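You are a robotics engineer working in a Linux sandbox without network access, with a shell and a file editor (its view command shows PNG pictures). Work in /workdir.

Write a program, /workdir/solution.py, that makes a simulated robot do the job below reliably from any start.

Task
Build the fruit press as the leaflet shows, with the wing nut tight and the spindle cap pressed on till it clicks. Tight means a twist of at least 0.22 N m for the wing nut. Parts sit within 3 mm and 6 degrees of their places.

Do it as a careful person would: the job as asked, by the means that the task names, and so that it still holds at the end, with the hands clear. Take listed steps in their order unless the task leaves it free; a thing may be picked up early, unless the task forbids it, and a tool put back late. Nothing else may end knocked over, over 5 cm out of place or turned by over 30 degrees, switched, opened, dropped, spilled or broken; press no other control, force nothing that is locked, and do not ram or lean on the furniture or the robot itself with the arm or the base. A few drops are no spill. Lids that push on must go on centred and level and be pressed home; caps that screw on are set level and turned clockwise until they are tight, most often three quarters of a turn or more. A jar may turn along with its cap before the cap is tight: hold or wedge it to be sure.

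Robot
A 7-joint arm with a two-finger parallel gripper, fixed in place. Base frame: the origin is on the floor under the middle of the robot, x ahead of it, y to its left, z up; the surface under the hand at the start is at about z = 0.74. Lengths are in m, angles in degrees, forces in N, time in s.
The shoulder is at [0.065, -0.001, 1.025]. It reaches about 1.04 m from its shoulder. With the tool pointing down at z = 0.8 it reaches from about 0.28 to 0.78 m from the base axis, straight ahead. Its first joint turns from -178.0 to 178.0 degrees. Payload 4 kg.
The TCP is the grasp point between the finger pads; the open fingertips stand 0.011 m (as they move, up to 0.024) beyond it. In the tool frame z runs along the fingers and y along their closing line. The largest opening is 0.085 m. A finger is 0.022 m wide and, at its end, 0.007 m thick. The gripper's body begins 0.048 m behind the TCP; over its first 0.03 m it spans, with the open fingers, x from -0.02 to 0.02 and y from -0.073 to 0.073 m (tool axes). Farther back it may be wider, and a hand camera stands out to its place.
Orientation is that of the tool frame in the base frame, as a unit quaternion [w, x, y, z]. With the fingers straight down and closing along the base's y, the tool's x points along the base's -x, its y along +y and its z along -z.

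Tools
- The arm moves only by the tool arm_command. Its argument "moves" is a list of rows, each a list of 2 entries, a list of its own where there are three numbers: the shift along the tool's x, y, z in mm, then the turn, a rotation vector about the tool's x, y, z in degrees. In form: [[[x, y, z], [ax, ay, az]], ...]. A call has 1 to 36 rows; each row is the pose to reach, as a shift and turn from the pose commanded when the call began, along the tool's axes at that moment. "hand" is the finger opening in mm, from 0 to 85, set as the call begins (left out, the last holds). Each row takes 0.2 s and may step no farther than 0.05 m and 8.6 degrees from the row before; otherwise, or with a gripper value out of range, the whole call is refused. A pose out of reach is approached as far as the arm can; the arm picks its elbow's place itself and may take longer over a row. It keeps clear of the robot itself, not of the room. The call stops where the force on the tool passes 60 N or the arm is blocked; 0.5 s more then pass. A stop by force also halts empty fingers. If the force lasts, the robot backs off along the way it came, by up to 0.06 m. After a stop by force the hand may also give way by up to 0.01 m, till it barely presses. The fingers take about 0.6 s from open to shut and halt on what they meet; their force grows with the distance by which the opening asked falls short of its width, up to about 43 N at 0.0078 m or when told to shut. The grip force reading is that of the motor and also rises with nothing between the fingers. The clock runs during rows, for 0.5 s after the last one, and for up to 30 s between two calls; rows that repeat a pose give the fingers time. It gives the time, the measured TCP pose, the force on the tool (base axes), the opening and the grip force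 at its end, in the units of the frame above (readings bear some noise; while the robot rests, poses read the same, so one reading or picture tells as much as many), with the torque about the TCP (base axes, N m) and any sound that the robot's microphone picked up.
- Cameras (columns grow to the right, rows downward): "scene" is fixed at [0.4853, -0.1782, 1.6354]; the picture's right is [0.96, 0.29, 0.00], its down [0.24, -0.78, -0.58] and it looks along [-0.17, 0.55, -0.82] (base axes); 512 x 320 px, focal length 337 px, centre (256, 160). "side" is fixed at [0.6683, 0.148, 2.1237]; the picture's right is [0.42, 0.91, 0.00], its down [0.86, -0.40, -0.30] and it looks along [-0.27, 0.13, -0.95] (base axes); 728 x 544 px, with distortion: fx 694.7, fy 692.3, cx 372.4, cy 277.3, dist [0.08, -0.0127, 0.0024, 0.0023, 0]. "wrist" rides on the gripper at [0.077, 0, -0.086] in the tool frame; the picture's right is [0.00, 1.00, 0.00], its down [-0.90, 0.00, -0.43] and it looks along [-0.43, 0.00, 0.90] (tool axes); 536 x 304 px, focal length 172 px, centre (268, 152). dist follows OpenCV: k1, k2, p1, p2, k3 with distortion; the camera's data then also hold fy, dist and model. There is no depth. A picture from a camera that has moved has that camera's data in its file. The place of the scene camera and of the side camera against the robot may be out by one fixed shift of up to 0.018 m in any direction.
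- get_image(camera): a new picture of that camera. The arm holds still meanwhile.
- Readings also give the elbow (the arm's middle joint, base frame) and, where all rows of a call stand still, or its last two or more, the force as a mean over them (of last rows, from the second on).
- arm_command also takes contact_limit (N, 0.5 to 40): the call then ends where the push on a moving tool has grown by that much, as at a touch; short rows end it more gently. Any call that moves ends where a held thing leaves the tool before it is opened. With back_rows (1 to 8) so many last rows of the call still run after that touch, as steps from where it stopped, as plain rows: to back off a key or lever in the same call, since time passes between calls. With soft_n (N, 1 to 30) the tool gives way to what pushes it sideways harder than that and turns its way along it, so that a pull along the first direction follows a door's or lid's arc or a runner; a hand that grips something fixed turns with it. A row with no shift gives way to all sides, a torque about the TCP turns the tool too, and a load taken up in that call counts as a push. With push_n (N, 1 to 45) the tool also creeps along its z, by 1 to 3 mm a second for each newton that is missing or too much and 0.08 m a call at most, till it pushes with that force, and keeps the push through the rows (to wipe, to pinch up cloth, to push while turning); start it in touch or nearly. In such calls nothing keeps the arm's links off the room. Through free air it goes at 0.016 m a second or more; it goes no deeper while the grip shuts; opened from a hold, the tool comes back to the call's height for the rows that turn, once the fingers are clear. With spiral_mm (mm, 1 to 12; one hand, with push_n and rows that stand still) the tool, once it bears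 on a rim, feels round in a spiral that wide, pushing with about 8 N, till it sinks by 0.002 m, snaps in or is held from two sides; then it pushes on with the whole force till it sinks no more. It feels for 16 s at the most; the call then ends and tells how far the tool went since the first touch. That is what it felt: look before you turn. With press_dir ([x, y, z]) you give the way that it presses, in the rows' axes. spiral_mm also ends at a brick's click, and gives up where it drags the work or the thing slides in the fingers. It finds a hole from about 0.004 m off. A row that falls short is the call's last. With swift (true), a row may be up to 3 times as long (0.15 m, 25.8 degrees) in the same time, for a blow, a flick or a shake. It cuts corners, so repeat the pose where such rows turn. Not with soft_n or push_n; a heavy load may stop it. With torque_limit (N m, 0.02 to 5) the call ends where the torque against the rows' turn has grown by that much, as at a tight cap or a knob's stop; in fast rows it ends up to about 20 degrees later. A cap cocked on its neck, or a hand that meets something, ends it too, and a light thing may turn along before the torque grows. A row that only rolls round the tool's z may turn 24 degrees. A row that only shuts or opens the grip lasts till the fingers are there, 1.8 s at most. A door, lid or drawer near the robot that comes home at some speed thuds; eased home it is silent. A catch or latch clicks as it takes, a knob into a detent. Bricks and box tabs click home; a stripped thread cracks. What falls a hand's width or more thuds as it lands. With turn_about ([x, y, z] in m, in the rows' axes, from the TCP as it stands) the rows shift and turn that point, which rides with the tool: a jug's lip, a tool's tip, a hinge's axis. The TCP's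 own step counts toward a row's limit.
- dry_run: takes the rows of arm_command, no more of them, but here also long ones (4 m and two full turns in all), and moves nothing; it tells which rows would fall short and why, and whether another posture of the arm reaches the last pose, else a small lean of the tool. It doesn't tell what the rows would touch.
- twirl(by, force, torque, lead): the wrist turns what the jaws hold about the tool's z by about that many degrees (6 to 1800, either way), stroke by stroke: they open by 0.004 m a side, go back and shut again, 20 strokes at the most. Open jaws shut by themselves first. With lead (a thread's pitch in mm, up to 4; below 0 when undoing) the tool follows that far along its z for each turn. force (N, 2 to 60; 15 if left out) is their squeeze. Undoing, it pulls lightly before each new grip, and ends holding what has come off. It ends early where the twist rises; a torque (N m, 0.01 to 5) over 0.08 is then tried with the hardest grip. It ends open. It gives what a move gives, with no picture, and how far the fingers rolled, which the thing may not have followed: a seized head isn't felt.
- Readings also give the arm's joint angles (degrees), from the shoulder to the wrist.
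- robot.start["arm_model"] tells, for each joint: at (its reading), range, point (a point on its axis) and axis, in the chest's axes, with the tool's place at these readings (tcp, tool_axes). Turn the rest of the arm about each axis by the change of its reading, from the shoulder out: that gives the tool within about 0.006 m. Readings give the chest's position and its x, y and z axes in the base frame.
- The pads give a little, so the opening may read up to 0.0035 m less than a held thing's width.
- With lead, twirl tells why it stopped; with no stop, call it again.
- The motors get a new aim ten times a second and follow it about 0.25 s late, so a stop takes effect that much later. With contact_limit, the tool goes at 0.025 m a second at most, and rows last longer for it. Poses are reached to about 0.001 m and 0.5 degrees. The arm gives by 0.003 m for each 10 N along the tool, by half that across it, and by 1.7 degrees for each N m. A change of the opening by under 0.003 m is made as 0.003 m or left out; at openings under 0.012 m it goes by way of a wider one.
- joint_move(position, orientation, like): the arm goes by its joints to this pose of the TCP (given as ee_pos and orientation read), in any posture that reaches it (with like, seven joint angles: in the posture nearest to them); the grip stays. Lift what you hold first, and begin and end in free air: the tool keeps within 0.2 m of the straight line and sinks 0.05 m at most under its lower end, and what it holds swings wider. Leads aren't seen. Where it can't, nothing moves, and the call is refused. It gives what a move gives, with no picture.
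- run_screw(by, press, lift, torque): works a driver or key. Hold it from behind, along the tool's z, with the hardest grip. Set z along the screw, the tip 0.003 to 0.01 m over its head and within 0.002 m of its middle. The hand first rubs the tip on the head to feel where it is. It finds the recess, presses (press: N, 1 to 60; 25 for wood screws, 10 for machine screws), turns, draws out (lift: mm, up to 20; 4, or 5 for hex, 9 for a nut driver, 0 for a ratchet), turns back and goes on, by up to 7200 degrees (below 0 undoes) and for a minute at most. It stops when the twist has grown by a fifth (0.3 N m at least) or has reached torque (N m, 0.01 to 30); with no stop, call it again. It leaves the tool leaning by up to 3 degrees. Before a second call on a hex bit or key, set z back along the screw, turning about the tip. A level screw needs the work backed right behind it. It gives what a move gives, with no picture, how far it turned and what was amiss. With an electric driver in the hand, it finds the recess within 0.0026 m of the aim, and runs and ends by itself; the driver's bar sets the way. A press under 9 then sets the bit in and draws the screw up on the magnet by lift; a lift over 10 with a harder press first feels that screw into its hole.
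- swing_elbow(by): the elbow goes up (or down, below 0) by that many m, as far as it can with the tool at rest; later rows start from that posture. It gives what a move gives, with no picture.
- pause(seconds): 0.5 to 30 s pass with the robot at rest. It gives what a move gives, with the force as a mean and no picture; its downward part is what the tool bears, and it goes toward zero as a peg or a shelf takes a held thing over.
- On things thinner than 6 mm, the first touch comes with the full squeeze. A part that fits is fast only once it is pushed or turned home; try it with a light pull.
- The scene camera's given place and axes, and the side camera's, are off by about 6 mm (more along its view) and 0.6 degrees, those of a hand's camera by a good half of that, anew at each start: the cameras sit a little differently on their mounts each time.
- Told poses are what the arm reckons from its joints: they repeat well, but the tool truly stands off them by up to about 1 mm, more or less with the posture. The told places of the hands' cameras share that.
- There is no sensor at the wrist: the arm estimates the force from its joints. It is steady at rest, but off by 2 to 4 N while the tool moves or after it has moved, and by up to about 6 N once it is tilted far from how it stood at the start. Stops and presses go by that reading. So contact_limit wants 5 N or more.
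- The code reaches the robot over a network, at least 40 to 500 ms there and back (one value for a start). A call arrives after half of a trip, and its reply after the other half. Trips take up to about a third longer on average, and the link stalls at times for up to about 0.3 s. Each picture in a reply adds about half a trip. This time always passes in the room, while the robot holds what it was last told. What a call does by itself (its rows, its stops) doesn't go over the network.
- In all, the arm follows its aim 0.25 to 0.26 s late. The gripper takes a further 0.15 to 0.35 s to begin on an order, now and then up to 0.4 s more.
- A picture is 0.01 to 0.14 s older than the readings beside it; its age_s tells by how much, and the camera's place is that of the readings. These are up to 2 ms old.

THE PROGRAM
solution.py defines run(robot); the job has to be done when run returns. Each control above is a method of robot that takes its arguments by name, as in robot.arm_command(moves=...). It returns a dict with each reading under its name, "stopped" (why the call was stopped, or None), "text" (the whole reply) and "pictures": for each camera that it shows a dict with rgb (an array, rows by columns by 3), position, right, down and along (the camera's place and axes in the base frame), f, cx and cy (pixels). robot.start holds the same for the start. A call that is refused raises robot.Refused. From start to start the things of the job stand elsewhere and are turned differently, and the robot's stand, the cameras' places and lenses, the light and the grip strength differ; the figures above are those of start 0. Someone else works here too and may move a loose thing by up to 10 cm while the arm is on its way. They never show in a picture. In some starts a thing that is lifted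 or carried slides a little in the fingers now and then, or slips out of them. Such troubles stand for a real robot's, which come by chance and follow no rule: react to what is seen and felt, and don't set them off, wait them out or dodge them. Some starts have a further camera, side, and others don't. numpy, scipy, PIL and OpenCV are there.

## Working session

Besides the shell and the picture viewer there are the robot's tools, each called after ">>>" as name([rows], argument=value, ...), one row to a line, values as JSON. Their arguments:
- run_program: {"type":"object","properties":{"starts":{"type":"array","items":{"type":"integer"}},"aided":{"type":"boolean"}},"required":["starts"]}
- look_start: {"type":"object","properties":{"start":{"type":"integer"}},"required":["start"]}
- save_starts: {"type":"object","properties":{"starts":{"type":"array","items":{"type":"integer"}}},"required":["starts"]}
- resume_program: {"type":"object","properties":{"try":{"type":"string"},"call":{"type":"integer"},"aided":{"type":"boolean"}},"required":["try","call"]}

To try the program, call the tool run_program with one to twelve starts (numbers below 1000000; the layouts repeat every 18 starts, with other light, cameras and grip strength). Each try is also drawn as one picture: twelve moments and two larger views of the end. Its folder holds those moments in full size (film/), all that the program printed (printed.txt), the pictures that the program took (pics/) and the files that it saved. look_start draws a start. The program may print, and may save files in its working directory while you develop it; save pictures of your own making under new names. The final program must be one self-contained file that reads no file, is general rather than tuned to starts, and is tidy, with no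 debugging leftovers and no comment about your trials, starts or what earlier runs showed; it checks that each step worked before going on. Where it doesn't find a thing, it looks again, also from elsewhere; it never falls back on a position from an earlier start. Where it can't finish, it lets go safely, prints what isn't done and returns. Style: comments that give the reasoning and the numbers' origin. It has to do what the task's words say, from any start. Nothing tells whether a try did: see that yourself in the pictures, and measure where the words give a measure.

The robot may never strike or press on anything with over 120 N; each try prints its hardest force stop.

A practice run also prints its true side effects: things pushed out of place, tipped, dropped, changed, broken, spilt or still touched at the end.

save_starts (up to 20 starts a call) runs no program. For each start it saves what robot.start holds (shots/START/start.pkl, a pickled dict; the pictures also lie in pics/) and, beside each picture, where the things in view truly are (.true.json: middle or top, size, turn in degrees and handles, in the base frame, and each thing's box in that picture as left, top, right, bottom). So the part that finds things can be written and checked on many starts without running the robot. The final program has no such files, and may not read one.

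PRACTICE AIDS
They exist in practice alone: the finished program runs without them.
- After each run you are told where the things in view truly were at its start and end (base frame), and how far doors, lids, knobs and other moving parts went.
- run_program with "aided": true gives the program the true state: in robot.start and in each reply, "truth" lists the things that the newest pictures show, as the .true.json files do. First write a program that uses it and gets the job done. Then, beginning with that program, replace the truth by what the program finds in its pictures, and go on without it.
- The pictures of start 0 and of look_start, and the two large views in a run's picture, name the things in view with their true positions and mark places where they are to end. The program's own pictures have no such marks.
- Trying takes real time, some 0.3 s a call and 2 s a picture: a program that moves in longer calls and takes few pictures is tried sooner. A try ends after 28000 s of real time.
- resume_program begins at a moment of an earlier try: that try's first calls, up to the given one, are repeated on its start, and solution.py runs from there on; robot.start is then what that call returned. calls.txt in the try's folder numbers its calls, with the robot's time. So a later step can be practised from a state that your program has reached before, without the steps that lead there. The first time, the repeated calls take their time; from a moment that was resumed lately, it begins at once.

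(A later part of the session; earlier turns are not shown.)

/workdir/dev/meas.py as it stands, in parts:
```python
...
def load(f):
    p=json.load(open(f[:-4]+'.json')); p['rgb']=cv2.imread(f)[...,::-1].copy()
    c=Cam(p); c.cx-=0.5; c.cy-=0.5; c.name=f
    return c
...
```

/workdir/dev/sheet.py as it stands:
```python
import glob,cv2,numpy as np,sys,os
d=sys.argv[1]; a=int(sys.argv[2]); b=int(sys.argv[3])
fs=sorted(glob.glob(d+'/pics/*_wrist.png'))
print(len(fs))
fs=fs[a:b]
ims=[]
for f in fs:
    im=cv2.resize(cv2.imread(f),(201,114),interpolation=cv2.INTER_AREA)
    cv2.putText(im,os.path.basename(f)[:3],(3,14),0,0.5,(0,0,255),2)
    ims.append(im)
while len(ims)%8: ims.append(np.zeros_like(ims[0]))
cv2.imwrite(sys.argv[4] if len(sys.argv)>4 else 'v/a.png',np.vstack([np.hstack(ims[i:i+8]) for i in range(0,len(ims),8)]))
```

View /workdir/v/a.png

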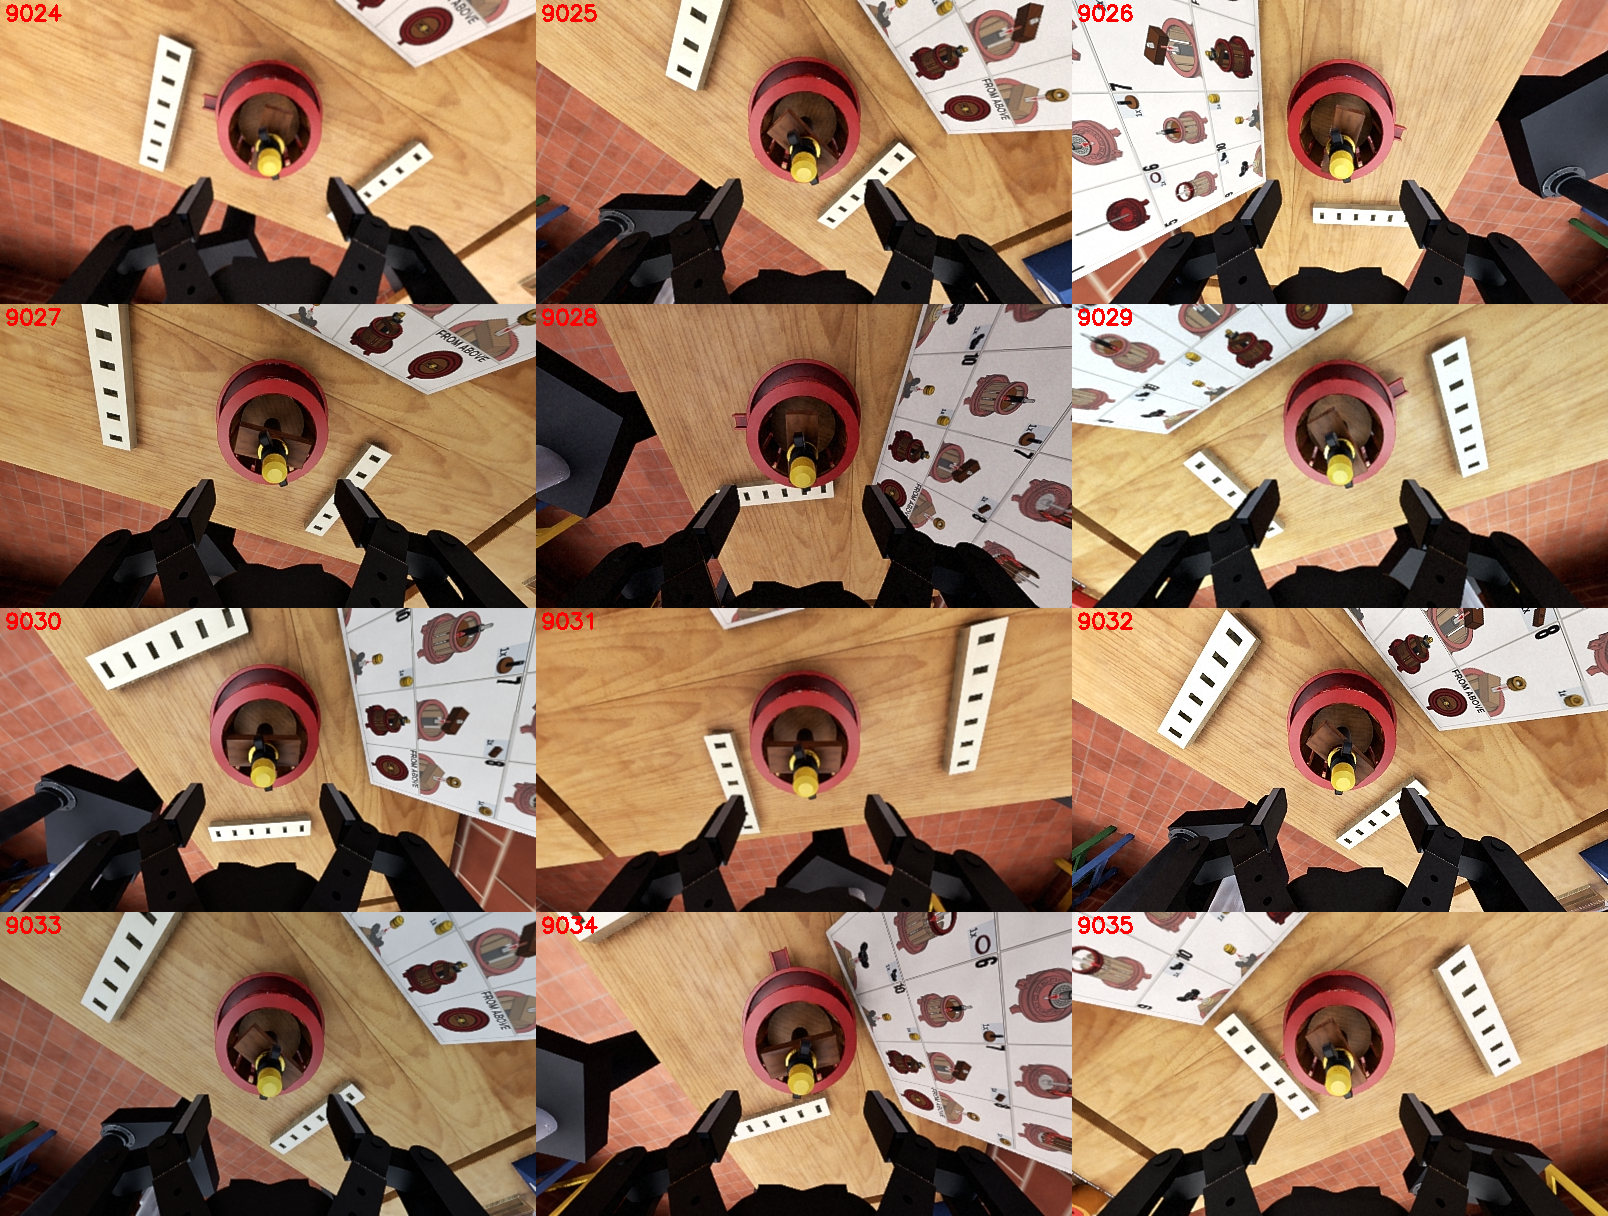

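View /workdir/runs/064_start9029/film.png

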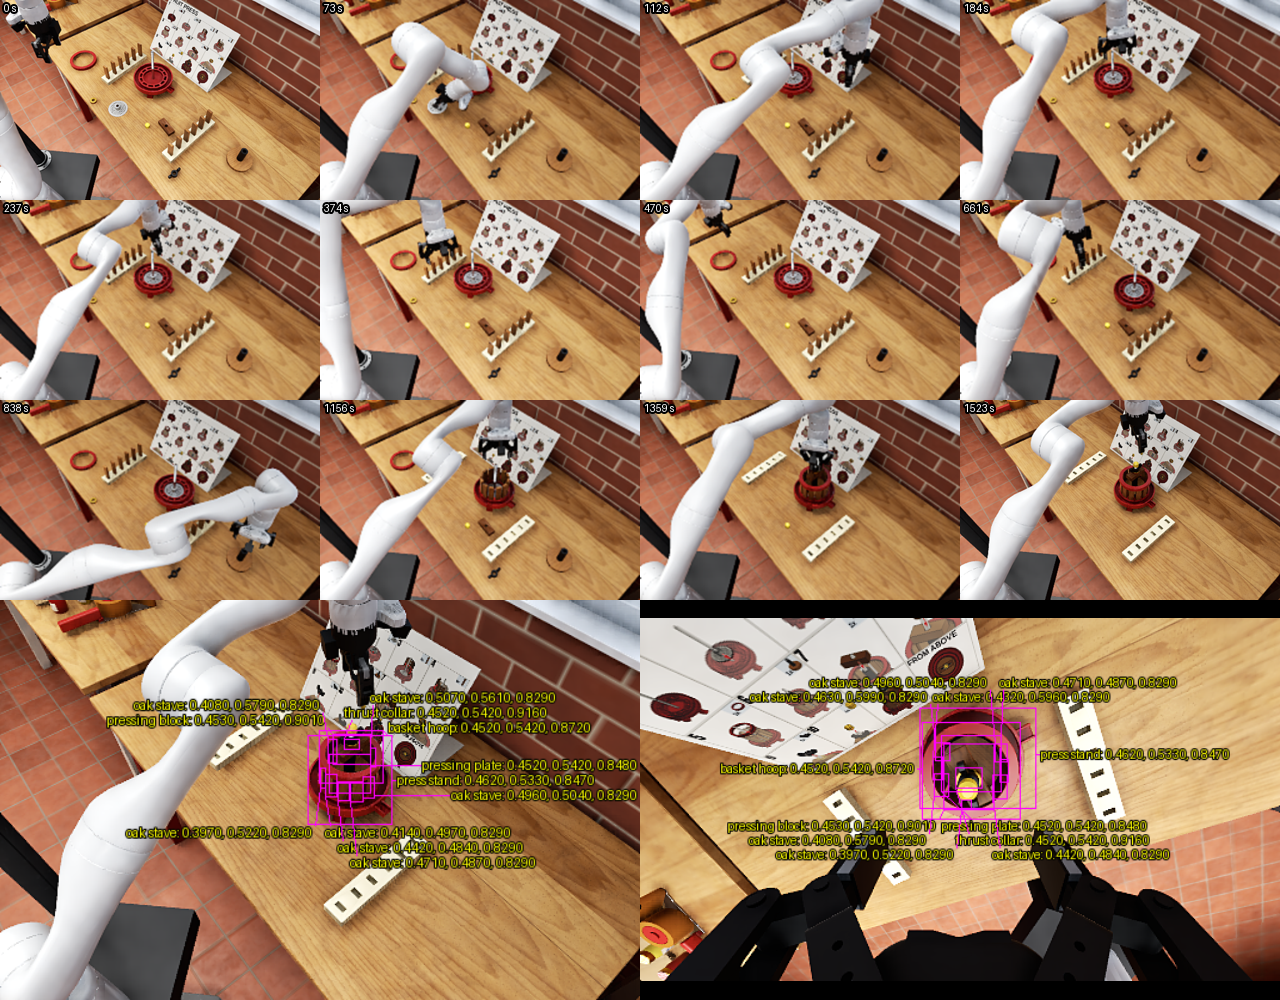

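View /workdir/v/b.png

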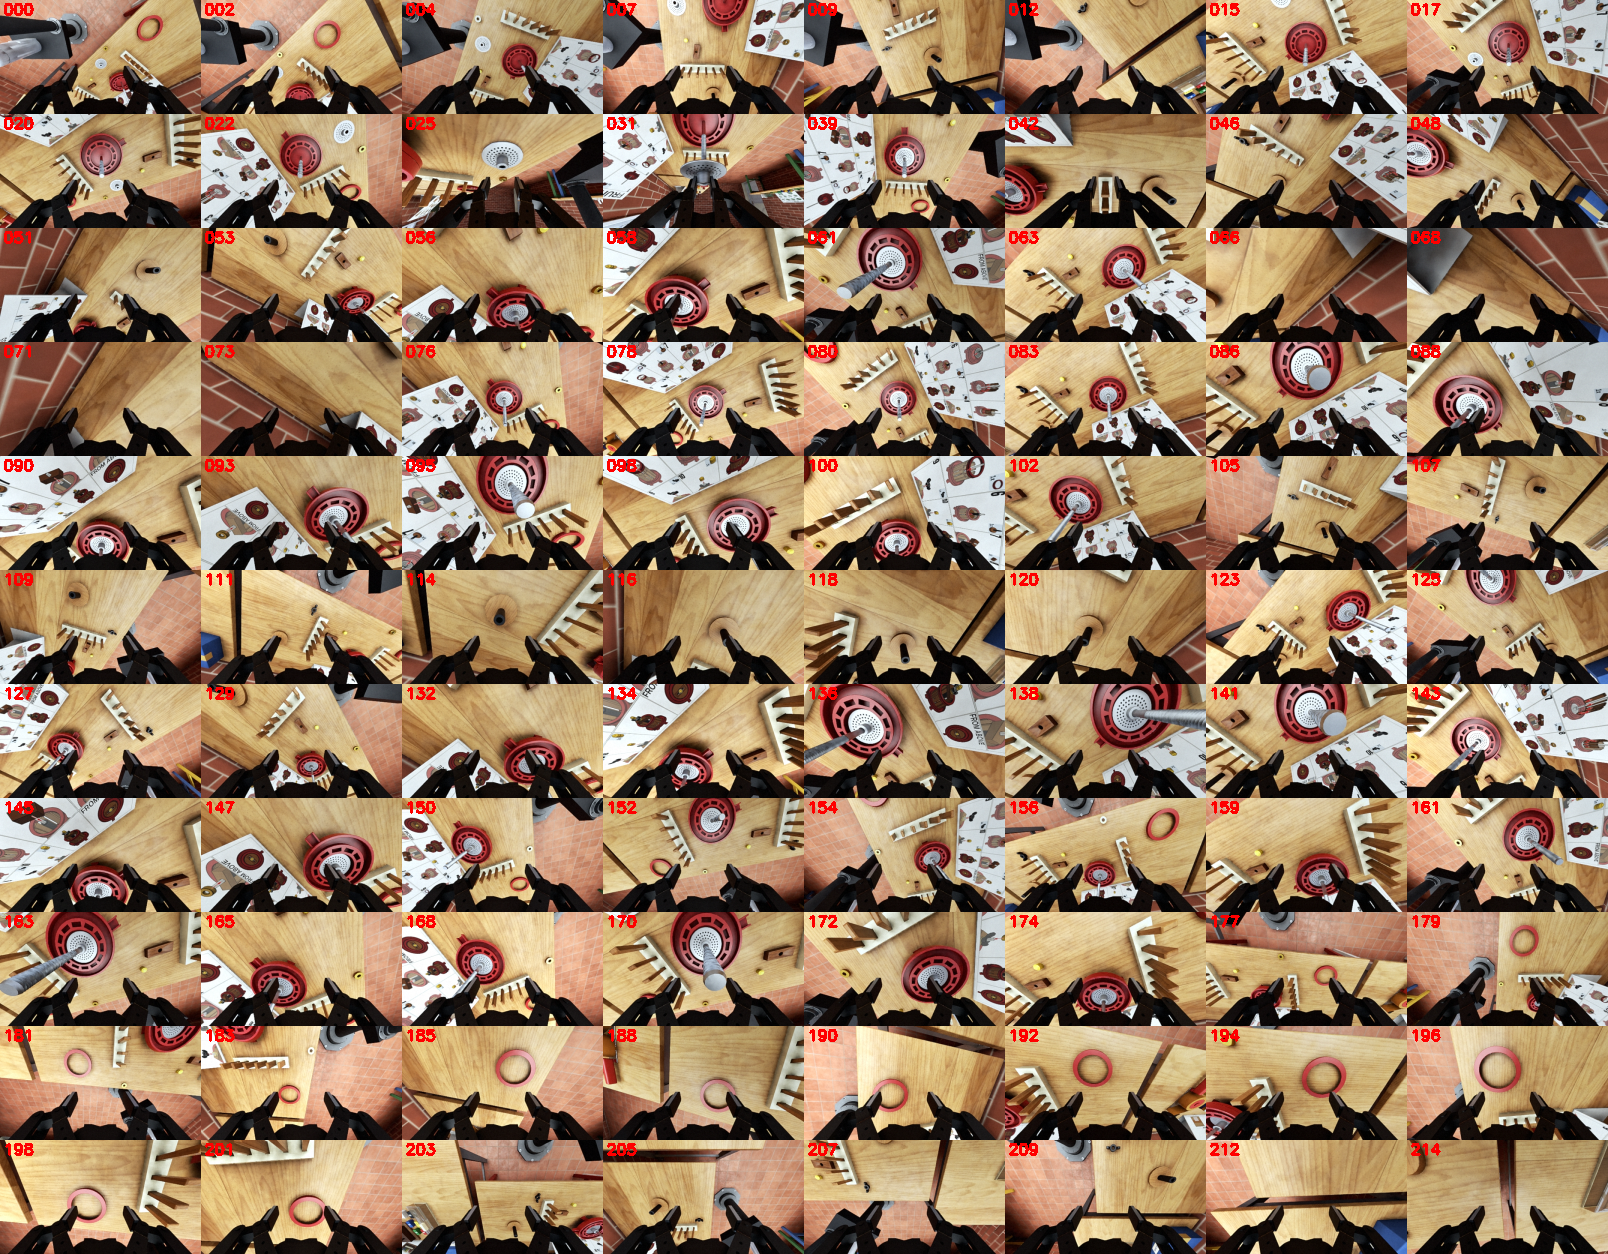

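View /workdir/v/c.png

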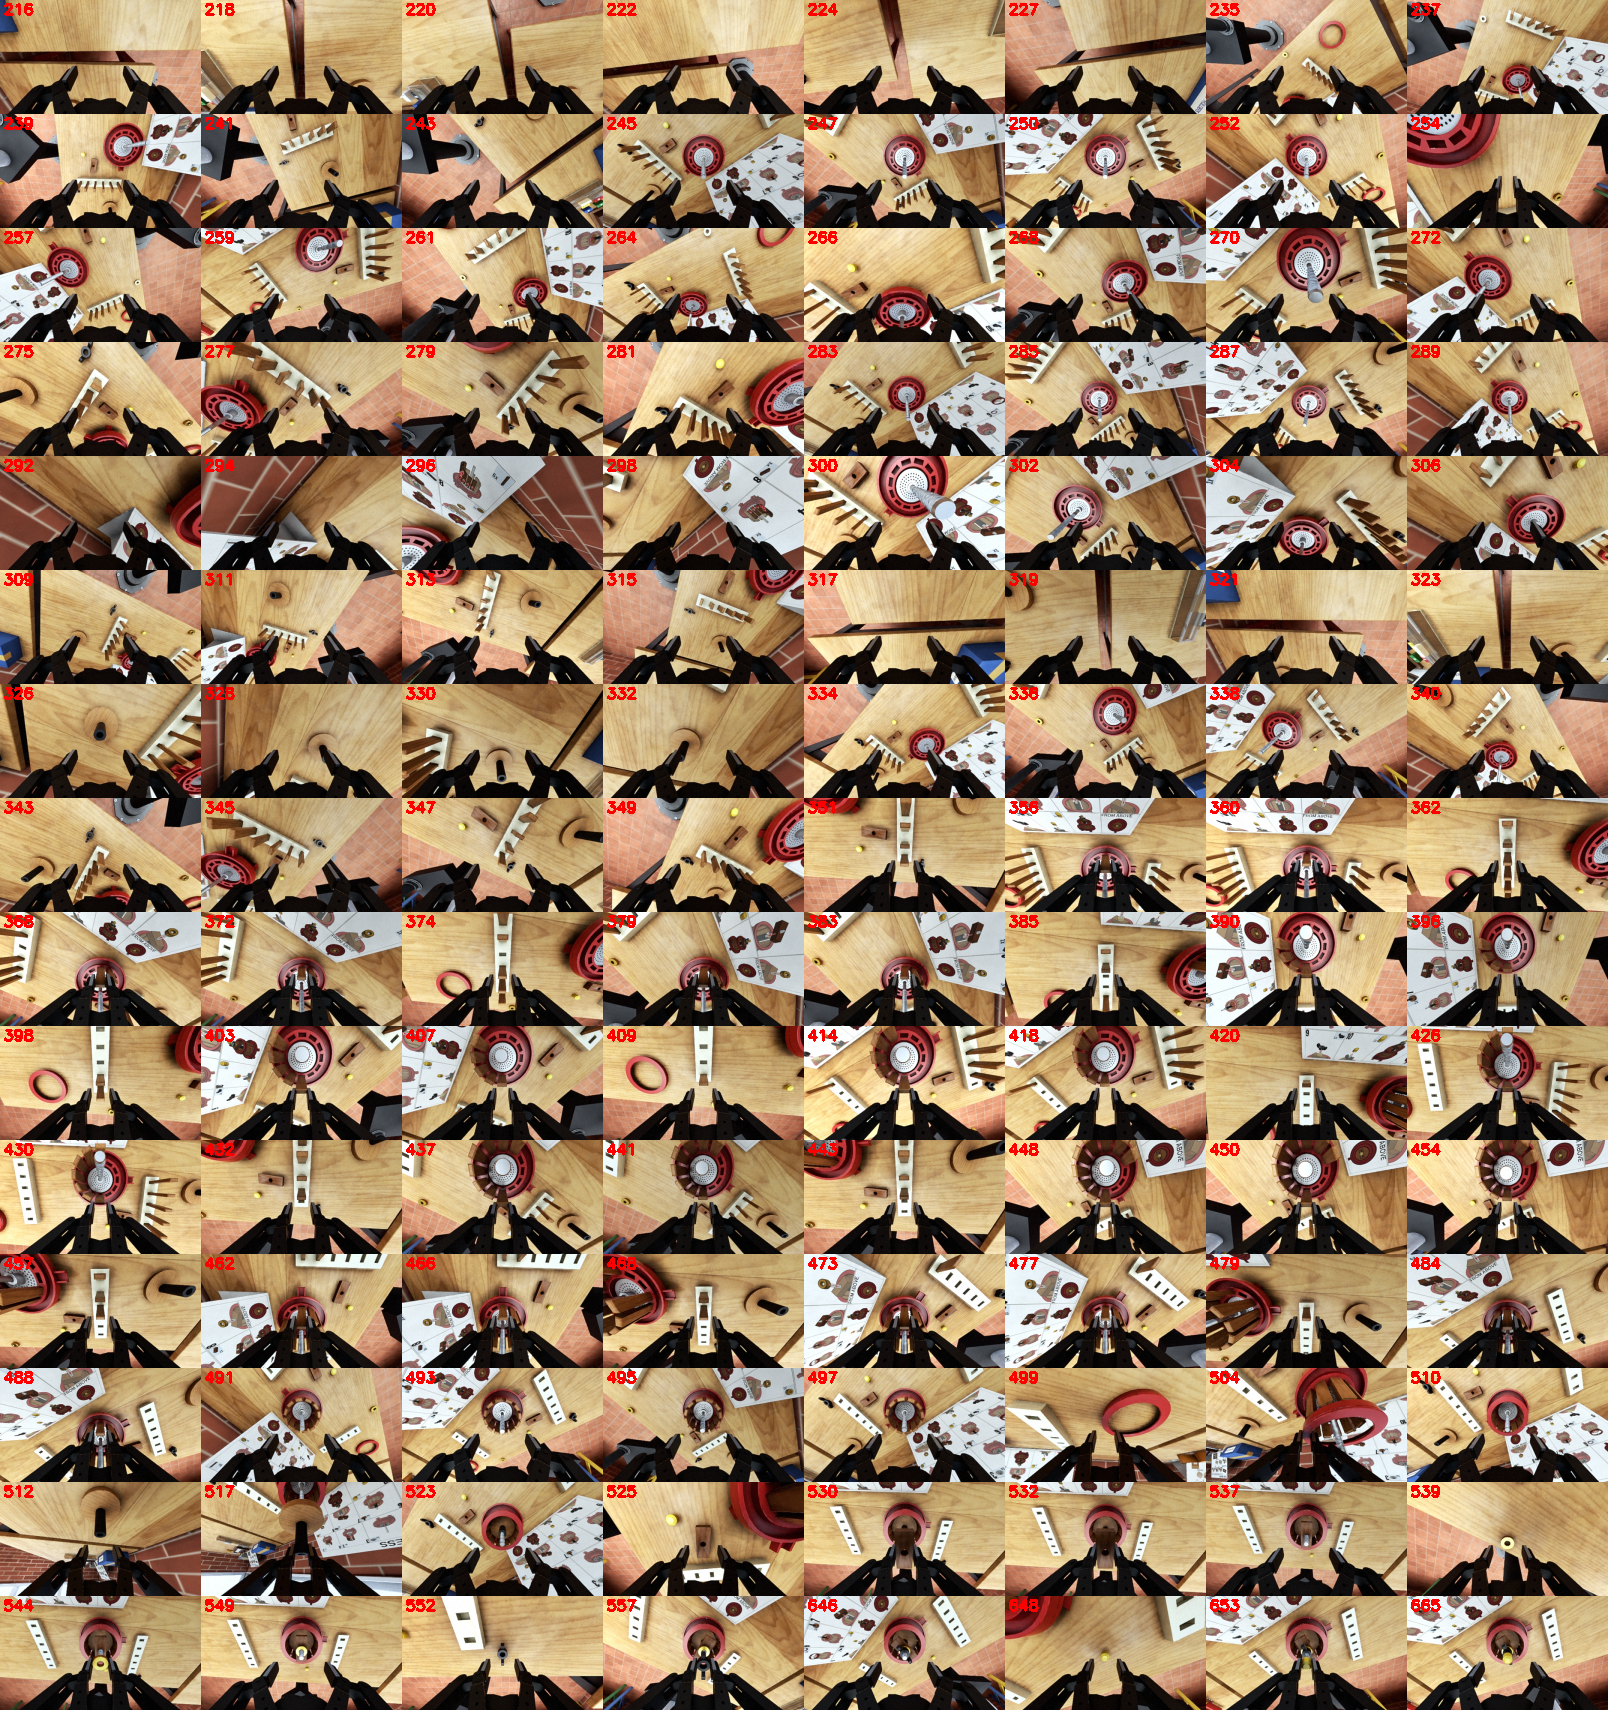

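```bash
cd /workdir; grep -n -i -E "def .*(shove|draw|drag|nearer|stand)" solution.py; grep -n -E "shove|draw_|drag_" solution.py | head -20; awk '$2>440 && $2<700' runs/064_start9029/calls.txt | awk '{printf "%s:%s:%s ", $1,$2,substr($4,1,1)}'; echo; python3 dev/sheet.py runs/064_start9034 0 48 v/b.png
```

```text
1225:    def standing(self, *but):
1337:    def look_over_stand(self):
1851:    def drawing(self, length):
1970:    def draw_near(self):
862:        # Known things may have been shoved a few mm by the fall.
1479:        for thing in self.standing():   # the fall may have shoved other things
1928:            part.lost = part.on is None   # a loose part may have been shoved
1970:    def draw_near(self):
2212:            if self.draw_near():
147:444.3:a 148:444.6:g 149:448.1:a 150:448.4:g 151:451.9:a 152:452.1:g 153:455.6:a 154:455.9:g 155:466.0:a 156:466.2:g 157:470.0:a 158:470.2:g 159:474.2:a 160:474.4:g 161:478.4:a 162:478.6:g 163:485.6:a 164:485.9:g 165:489.5:a 166:489.7:g 167:493.3:a 168:493.6:g 169:497.1:a 170:497.4:g 171:510.2:a 172:510.5:g 173:514.2:a 174:514.4:g 175:518.0:a 176:518.2:g 177:521.7:a 178:522.0:g 179:531.9:a 180:532.2:g 181:535.8:a 182:536.0:g 183:539.8:a 184:540.0:g 185:543.9:a 186:544.1:g 187:551.7:a 188:552.0:g 189:555.5:a 190:555.8:g 191:559.3:a 192:559.6:g 193:563.1:a 194:563.4:g 195:583.8:a 196:586.4:a 197:592.9:a 198:594.1:a 199:595.7:a 200:599.7:a 201:600.0:g 202:602.3:a 203:602.5:g 204:604.9:a 205:605.2:g 206:607.6:a 207:607.8:g 208:610.4:a 209:610.6:g 210:617.7:a 211:617.9:g 212:621.5:a 213:621.7:g 214:625.3:a 215:625.5:g 216:629.1:a 217:629.3:g 218:643.9:a 219:644.1:g 220:645.6:a 221:648.7:a 222:649.0:g 223:653.0:a 224:653.2:g 225:656.8:a 226:657.0:g 227:660.6:a 228:660.8:g 229:672.4:a 230:672.7:g 231:677.1:a 232:677.4:g 233:681.5:a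 234:681.8:g 235:686.2:a 236:686.4:g 237:696.4:a 238:696.7:g 
91
```

View /workdir/v/b.png

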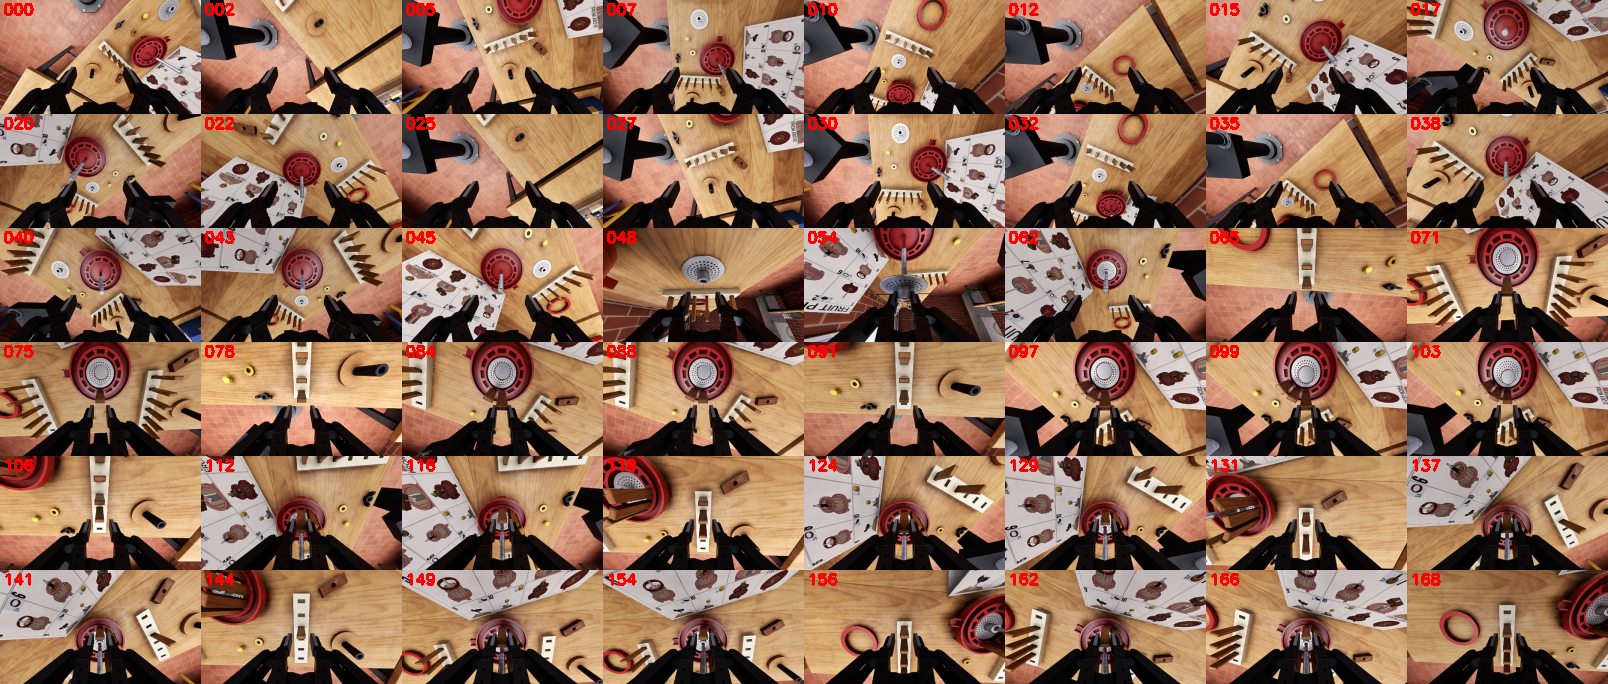

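View /workdir/runs/064_start9034/film.png

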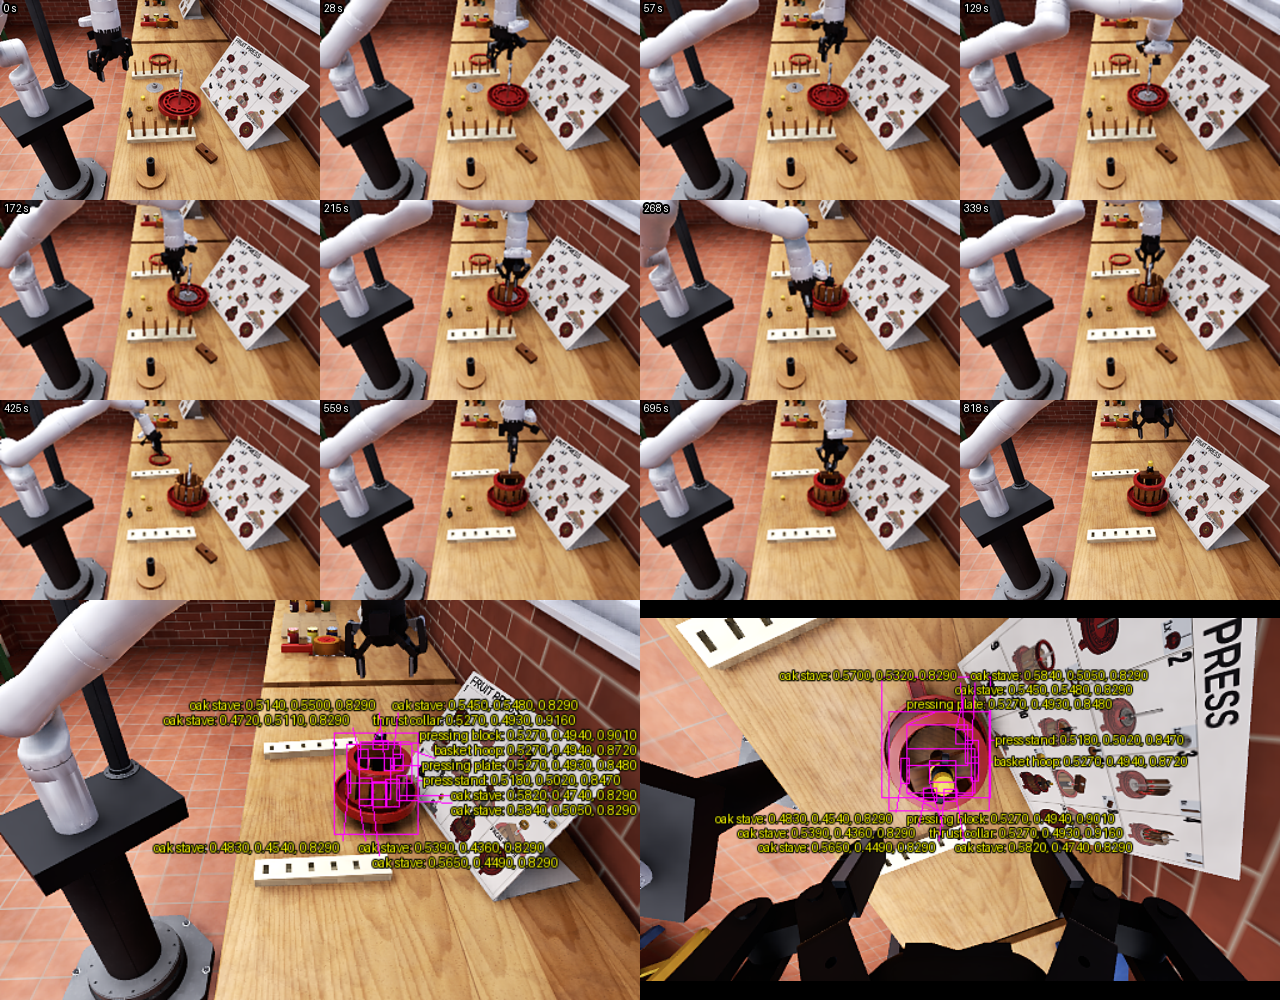

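```bash
cd /workdir; sed -n 1845,2010p solution.py; echo ......; sed -n 2170,2260p solution.py
```

```text
                cost = unease(offset) + sum(strain(arm, P, 0, 0.04) + crowding(arm, P, (0,), around, 0.04)
                                            for P, around in ((T, solids), (shift(*offset) @ T, others))) / 2
                # The fingers start 0.007 off the rim, and the arm gives by about 0.013.
                best = min(best, (cost, T, offset + 0.02 * toward(angle)), key=first)
        return best

    def drawing(self, length):
        """How to draw the stand that much nearer, and not up against other things: the cost, the
        hand's pose on its rim, and the level shift."""
        stand, solids, plans = self.bench.stand, self.bench.solids(), []
        relief, wall = self.bench.relief(stand), stand.shape[0]
        for angle, turn in grid(ticks(-45, 45, 15), (90, -90)):
            way = -toward(self.arm.azimuth(stand.pose) + angle)
            offset = length / np.cos(np.radians(angle)) * way
            tip = carry(stand.pose, (wall.high[2] - 0.009) * Z) + (wall.radius + wall.bore) / 2 * way
            T = hand_at(tip, bearing(way) + turn) @ shift(z=-fingertip(0))
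            room = relief.room[relief.index(stand.pose[:3, 3] + offset)] - wall.radius
            cost = 200 * norm(offset) + 20 * ramp(room, 0.04, 0) + strain(self.arm, T, 0.01, 0.04)
            plans.append((cost + crowding(self.arm, T, (RIM_OPENING,), solids, 0.04), T, offset))
        return min(plans, key=first)

    def share_out(self, staves):
        """A stave for each slot.  Far staves need a leaning hand, which not all slots allow."""
        holds, solids = PARTS["stave"].holds, self.bench.solids()
        places = [self.seats("stave", slot)[0] for slot in SLOTS]
        takes = np.array([[min(plan.cost for plan in self.takings(stave, hold, others)) for hold in holds]
                          for stave in staves for others in [self.bench.solids(stave)]])
        puts = np.array([[self.placing("stave", hold, place, solids) for hold in holds] for place in places])
        ways = np.array([[apart(place.pose, stave.pose) for stave in staves] for place in places])
        return [staves[k] for k in linear_sum_assignment((puts[:, None] + takes).min(2) + 3 * ways)[1]]


# ------------------------------------------------------------------------------------- the work

TOUCH = 9          # N; well over the 2 to 4 N by which the force reading wanders
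HEAVY = 40         # N; well over what it takes to slide the stand
THREAD = 0.00175   # the spindle's pitch
TIGHT = 0.65       # N m; 0.22 is asked, but just after a turn the reading is up to 0.3 too high


class Builder:
    def __init__(self, robot):
        self.arm = Arm(robot)
        self.bench = Bench(self.arm)
        self.planner = Planner(self.bench)
        self.jobs = []       # the parts whose turn has come, with their seats
        self.unwanted = []   # parts that have to come out of the press, last first
        self.fastened = set()

    def descend(self, T, rise):
        """Comes down to T from rise above it.  Tells whether a touch ended that early."""
        path = [self.arm.in_reach(backed(T, z)) for z in ticks(rise, 0, 0.005)]
        return self.arm.send(straight(self.arm.aim, path[0], 0.005) + path[1:], contact_limit=TOUCH)

    def ascend(self, rise):
        self.arm.slide((backed(self.arm.aim, rise) - self.arm.aim)[:3, 3])

    def check(self, thing, view):
        """Makes sure that a thing, if any, and what it is on, are about where they were."""
        if thing is None:
            return
        self.check(thing.on, view)
        if not self.bench.follow(thing, [view]):
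            thing.lost = True
            raise Missed(f"the {thing.name} is not where it should be")

    # Taking

    def take(self, part, plan):
        """Looks at a part once more from close by, and grips it."""
        arm, hold, was = self.arm, plan.hold, part.pose
        goal = part.pose @ plan.same @ hold.tool
        rise = part.skin()[:, 2].max() + 0.02 - carry(goal, hand_skin(hold.opening)[0])[:, 2].min()
        self.bench.move(backed(goal, rise), hold.opening)
        view = arm.look()
        arm.rest()
        self.check(part if self.bench.shows(part, view) else part.on, view)   # if it is hidden, the grip will tell
        if apart(part.pose, was) > 0.008 or norm(turn_between(part.pose, was)) > 20:
            raise Missed(f"the {part.name} has moved")
        goal = part.pose @ plan.same @ hold.tool
        blocked = self.descend(goal, rise) and apart(arm.pose, goal) > 0.002
        if blocked or not arm.grip(hold.width):
            self.planner.failed.append(goal)
            part.lost = part.on is None   # a loose part may have been shoved
            arm.set_fingers(hold.opening)
            self.ascend(rise)
            raise Missed(f"the {part.name} could not be gripped")
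        # The pads centre and square the part between them; along them it stays as it was.
        off = np.r_[(inv(arm.pose) @ goal)[:3, 3], turn_between(arm.pose, goal)] * (1, 0, 1, 0, 1, 0)
        part.source = None if part.on else part.pose @ plan.same
        part.put(arm.pose @ nudge(off) @ inv(hold.tool), on=arm)

    def lift(self, part, socketed):
        """Draws a part out of its socket, or else out from under things and off the bench."""
        if socketed:
            return self.arm.slide(0.024 * part.pose[:3, 2] * np.sign(part.pose[2, 2]))
        offset = self.planner.way_out(part)
        if offset.any():
            self.arm.slide(offset + 0.003 * Z, contact_limit=TOUCH)
        self.arm.slide(0.024 * Z)

    def push(self, thing, T, offset):
        """Pushes a part or the stand along the bench, with the shut fingers from the pose T."""
        arm = self.arm
        self.bench.move(backed(T, 0.04), 0)
        blocked = self.descend(T, 0.04)
        arm.slide(offset, contact_limit=HEAVY if thing is self.bench.stand and not blocked else TOUCH)
        gone = max(norm((arm.pose - T)[:2, 3]) - 0.006, 0)   # the fingers start a little off it
        thing.put(shift(*gone * offset / norm(offset)) @ thing.pose)
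        thing.lost = True
        arm.line(shift(*0.35 * (T - arm.aim)[:3, 3]) @ arm.aim)   # back, or the fingers would drag it up
        self.ascend(0.04)

    def make_room(self, part, limit):
        """Pushes a cramped part into the open, or the stand away from it, if that costs less than
        limit.  Tells whether it does."""
        pushing, shoving = self.planner.pushing(part), self.planner.shoving(part)
        if shoving[0] < min(limit, pushing[0]):
            self.push(self.bench.stand, *shoving[1:])
        elif pushing[0] < limit and part.finds:
            self.push(part, *pushing[1:])
        elif pushing[0] < limit:
            part.lost = True   # it was seen only from afar, so it is looked for first
        return min(pushing[0], shoving[0]) < limit

    def draw_near(self):
        """The nut needs an upright hand, which gets 0.69 from the shoulder at that height.  A stand
        that is farther off is drawn nearer by its rim.  Tells whether that had to be done."""
        arm, far = self.arm, norm((self.bench.stand.pose[:3, 3] - self.arm.shoulder)[:2])
        if far < 0.688:
            return False
        _, T, offset = self.planner.drawing(far - 0.672)   # the stand lags the hand by up to 0.01
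        self.bench.move(backed(T, 0.04), RIM_OPENING)
        if not self.descend(T, 0.04):
            arm.set_fingers(0)
            arm.slide(offset, 0.005, contact_limit=HEAVY)
            arm.rest()
            arm.set_fingers(RIM_OPENING)
        self.ascend(0.04)
        return True

    def follow_held(self, view):
        """Sees how the part lies in the fingers.  One picture cannot tell depth well, so only
        what the part can do is allowed for: sink between the pads, and swing on them."""
        part = self.bench.held
        pads = shift(*carry(view.tool, (0, 0, fingertip(view.gap) - 0.007)))
        closing, up = view.tool[:3, 1], upward(view.tool)
        pads[:3, :3] = np.c_[np.cross(closing, up), closing, up]
        tries = variants(part.pose, pads, 0, 0, ticks(-0.012, 0.004, 0.001), 0, ticks(-12, 12, 0.75), 0)
        spread = 0.0004, 0.0004, 0.001, 0.3, 1.5, 0.3
        T, _ = refit([view], part.shape, part.pose, tries, spread, self.bench.solids(), pads)
        part.put(T, on=self.arm)

    # Putting

    def lower(self, part, place):
        """Lowers the held part into or over what takes it, till it rests on its seat."""
        arm, rise, tries = self.arm, place.guided + HOVER, 0
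        aims = [np.zeros(3)] * 2 + [0.001 * toward(a) for a in (0, 180, 90, 270)]

        def short():
            return (part.pose - place.pose @ place.tipped)[2, 3]

        self.bench.move(raised(place.pose @ place.tipped @ inv(part.local), rise))
        for _ in range(16):
            if arm.short > 0.02:
......

    def uncover(self, part):
        cover = self.cover(part)
        if cover is None or cover.name in ("disc", "hoop", "nut", "cap"):
            raise Stuck(f"the {part.name} is out of the hand's reach")
        self.unwanted += [part, cover]
        if cover.name == "plate":   # it brings up what lies on it
            part.put(part.pose, on=cover)
            part.lost = True

    def catch_up(self):
        """Does whatever is next, as things stand, till all parts whose turn has come are seen in their seats."""
        arm, bench = self.arm, self.bench
        while self.undone():
            self.unwanted = [part for part in self.unwanted if not self.is_out(part)]
            part, seat = (self.unwanted[-1], None) if self.unwanted else self.undone()[0]
            part.attempts += 1
            if part.attempts > 30 or len(part.finds) > 9:
                raise Stuck(f"the {part.name} does not get into its place")
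            try:
                if bench.lost_hosts():
                    bench.find_host(bench.lost_hosts()[0])
                elif bench.held:
                    part = bench.held
                    self.put_aside(part)
                elif part.lost:
                    bench.find_part(part)
                else:
                    self.advance(part, seat)
            except Buried:
                self.uncover(part)
            except Missed as why:
                if isinstance(why, Slipped):
                    part.put(part.pose)
                    part.lost = True
                if not bench.held:
                    arm.set_fingers(arm.gap + 0.006)

    def build(self):
        bench = self.bench
        bench.survey()
        for _ in range(2):
            if self.draw_near():
                bench.survey()
        for name, kind in PARTS.items():
            if name == "stave":
                self.jobs += zip(self.planner.share_out(bench.named(name)), SLOTS)
            else:
                self.jobs.append((bench.named(name)[0], shift(z=kind.low)))
            self.catch_up()
            if name == "stave":   # a later one may have nudged an earlier one
                views = bench.look_over_stand()
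                for thing in [bench.stand] + bench.named(name):
                    thing.lost = not bench.follow(thing, views)
                self.catch_up()

    def leave(self):
        """Puts down what is still held, and takes the hand clear."""
        arm, part = self.arm, self.bench.held
        if part:
            try:
                self.put_aside(part)
            except Stuck:   # then it is set down on whatever is under it
                with contextlib.suppress(Stuck):
                    arm.slide(-0.3 * Z, contact_limit=TOUCH)
        with contextlib.suppress(Stuck):
            arm.set_fingers(arm.gap + 0.012)
            arm.slide(0.08 * Z)


def run(robot):
    builder = Builder(robot)
    try:
        builder.build()
        print("The fruit press is built.")
    except Stuck as trouble:
        done = {part.name for part, _ in builder.jobs} - {part.name for part, _ in builder.undone()}
        print(f"Stopped, as {trouble}.  Not fitted:", ", ".join(name for name in PARTS if name not in done))
    finally:
        builder.leave()
```

```bash
cd /workdir; python3 - <<'E'
import cv2,numpy as np,json,glob
d='runs/064_start9029/pics/'
ims=[]
for n in ('039','042','046','227','235','254'):
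    im=cv2.imread(d+n+'_wrist.png'); cv2.putText(im,n,(5,20),0,0.7,(0,0,255),2); ims.append(im)
    j=json.load(open(d+n+'_wrist.json')); print(n,j.get('position'),j.get('along'))
cv2.imwrite('v/a.png',np.vstack([np.hstack(ims[:3]),np.hstack(ims[3:])]))
E
sed -n 28,45p runs/064_start9029/calls.txt | tr '\n' ';'
```

```text
039 [0.4108, 0.5632, 1.0813] [-0.3509, 0.2505, -0.9024]
042 [0.6807, 0.4878, 0.9829] [-0.1812, -0.2008, -0.9628]
046 [0.4947, 0.4521, 1.0927] [0.4652, -0.0248, -0.8848]
227 [0.6952, -0.0234, 0.9451] [0.2552, -0.3481, -0.9021]
235 [-0.0323, 0.5974, 1.1105] [0.3014, 0.0177, -0.9533]
254 [0.3539, 0.5121, 0.9034] [-0.3613, 0.1633, -0.918]
28 88.6 s arm_command;29 92.8 s arm_command;30 95.1 s arm_command;31 95.4 s get_image;32 104.5 s arm_command;33 104.7 s get_image;34 106.1 s arm_command;35 111.7 s arm_command;36 111.9 s get_image;37 115.5 s arm_command;38 115.7 s get_image;39 119.7 s arm_command;40 119.9 s get_image;41 124.2 s arm_command;42 124.5 s get_image;43 135.5 s arm_command;44 135.7 s get_image;45 139.2 s arm_command;
```

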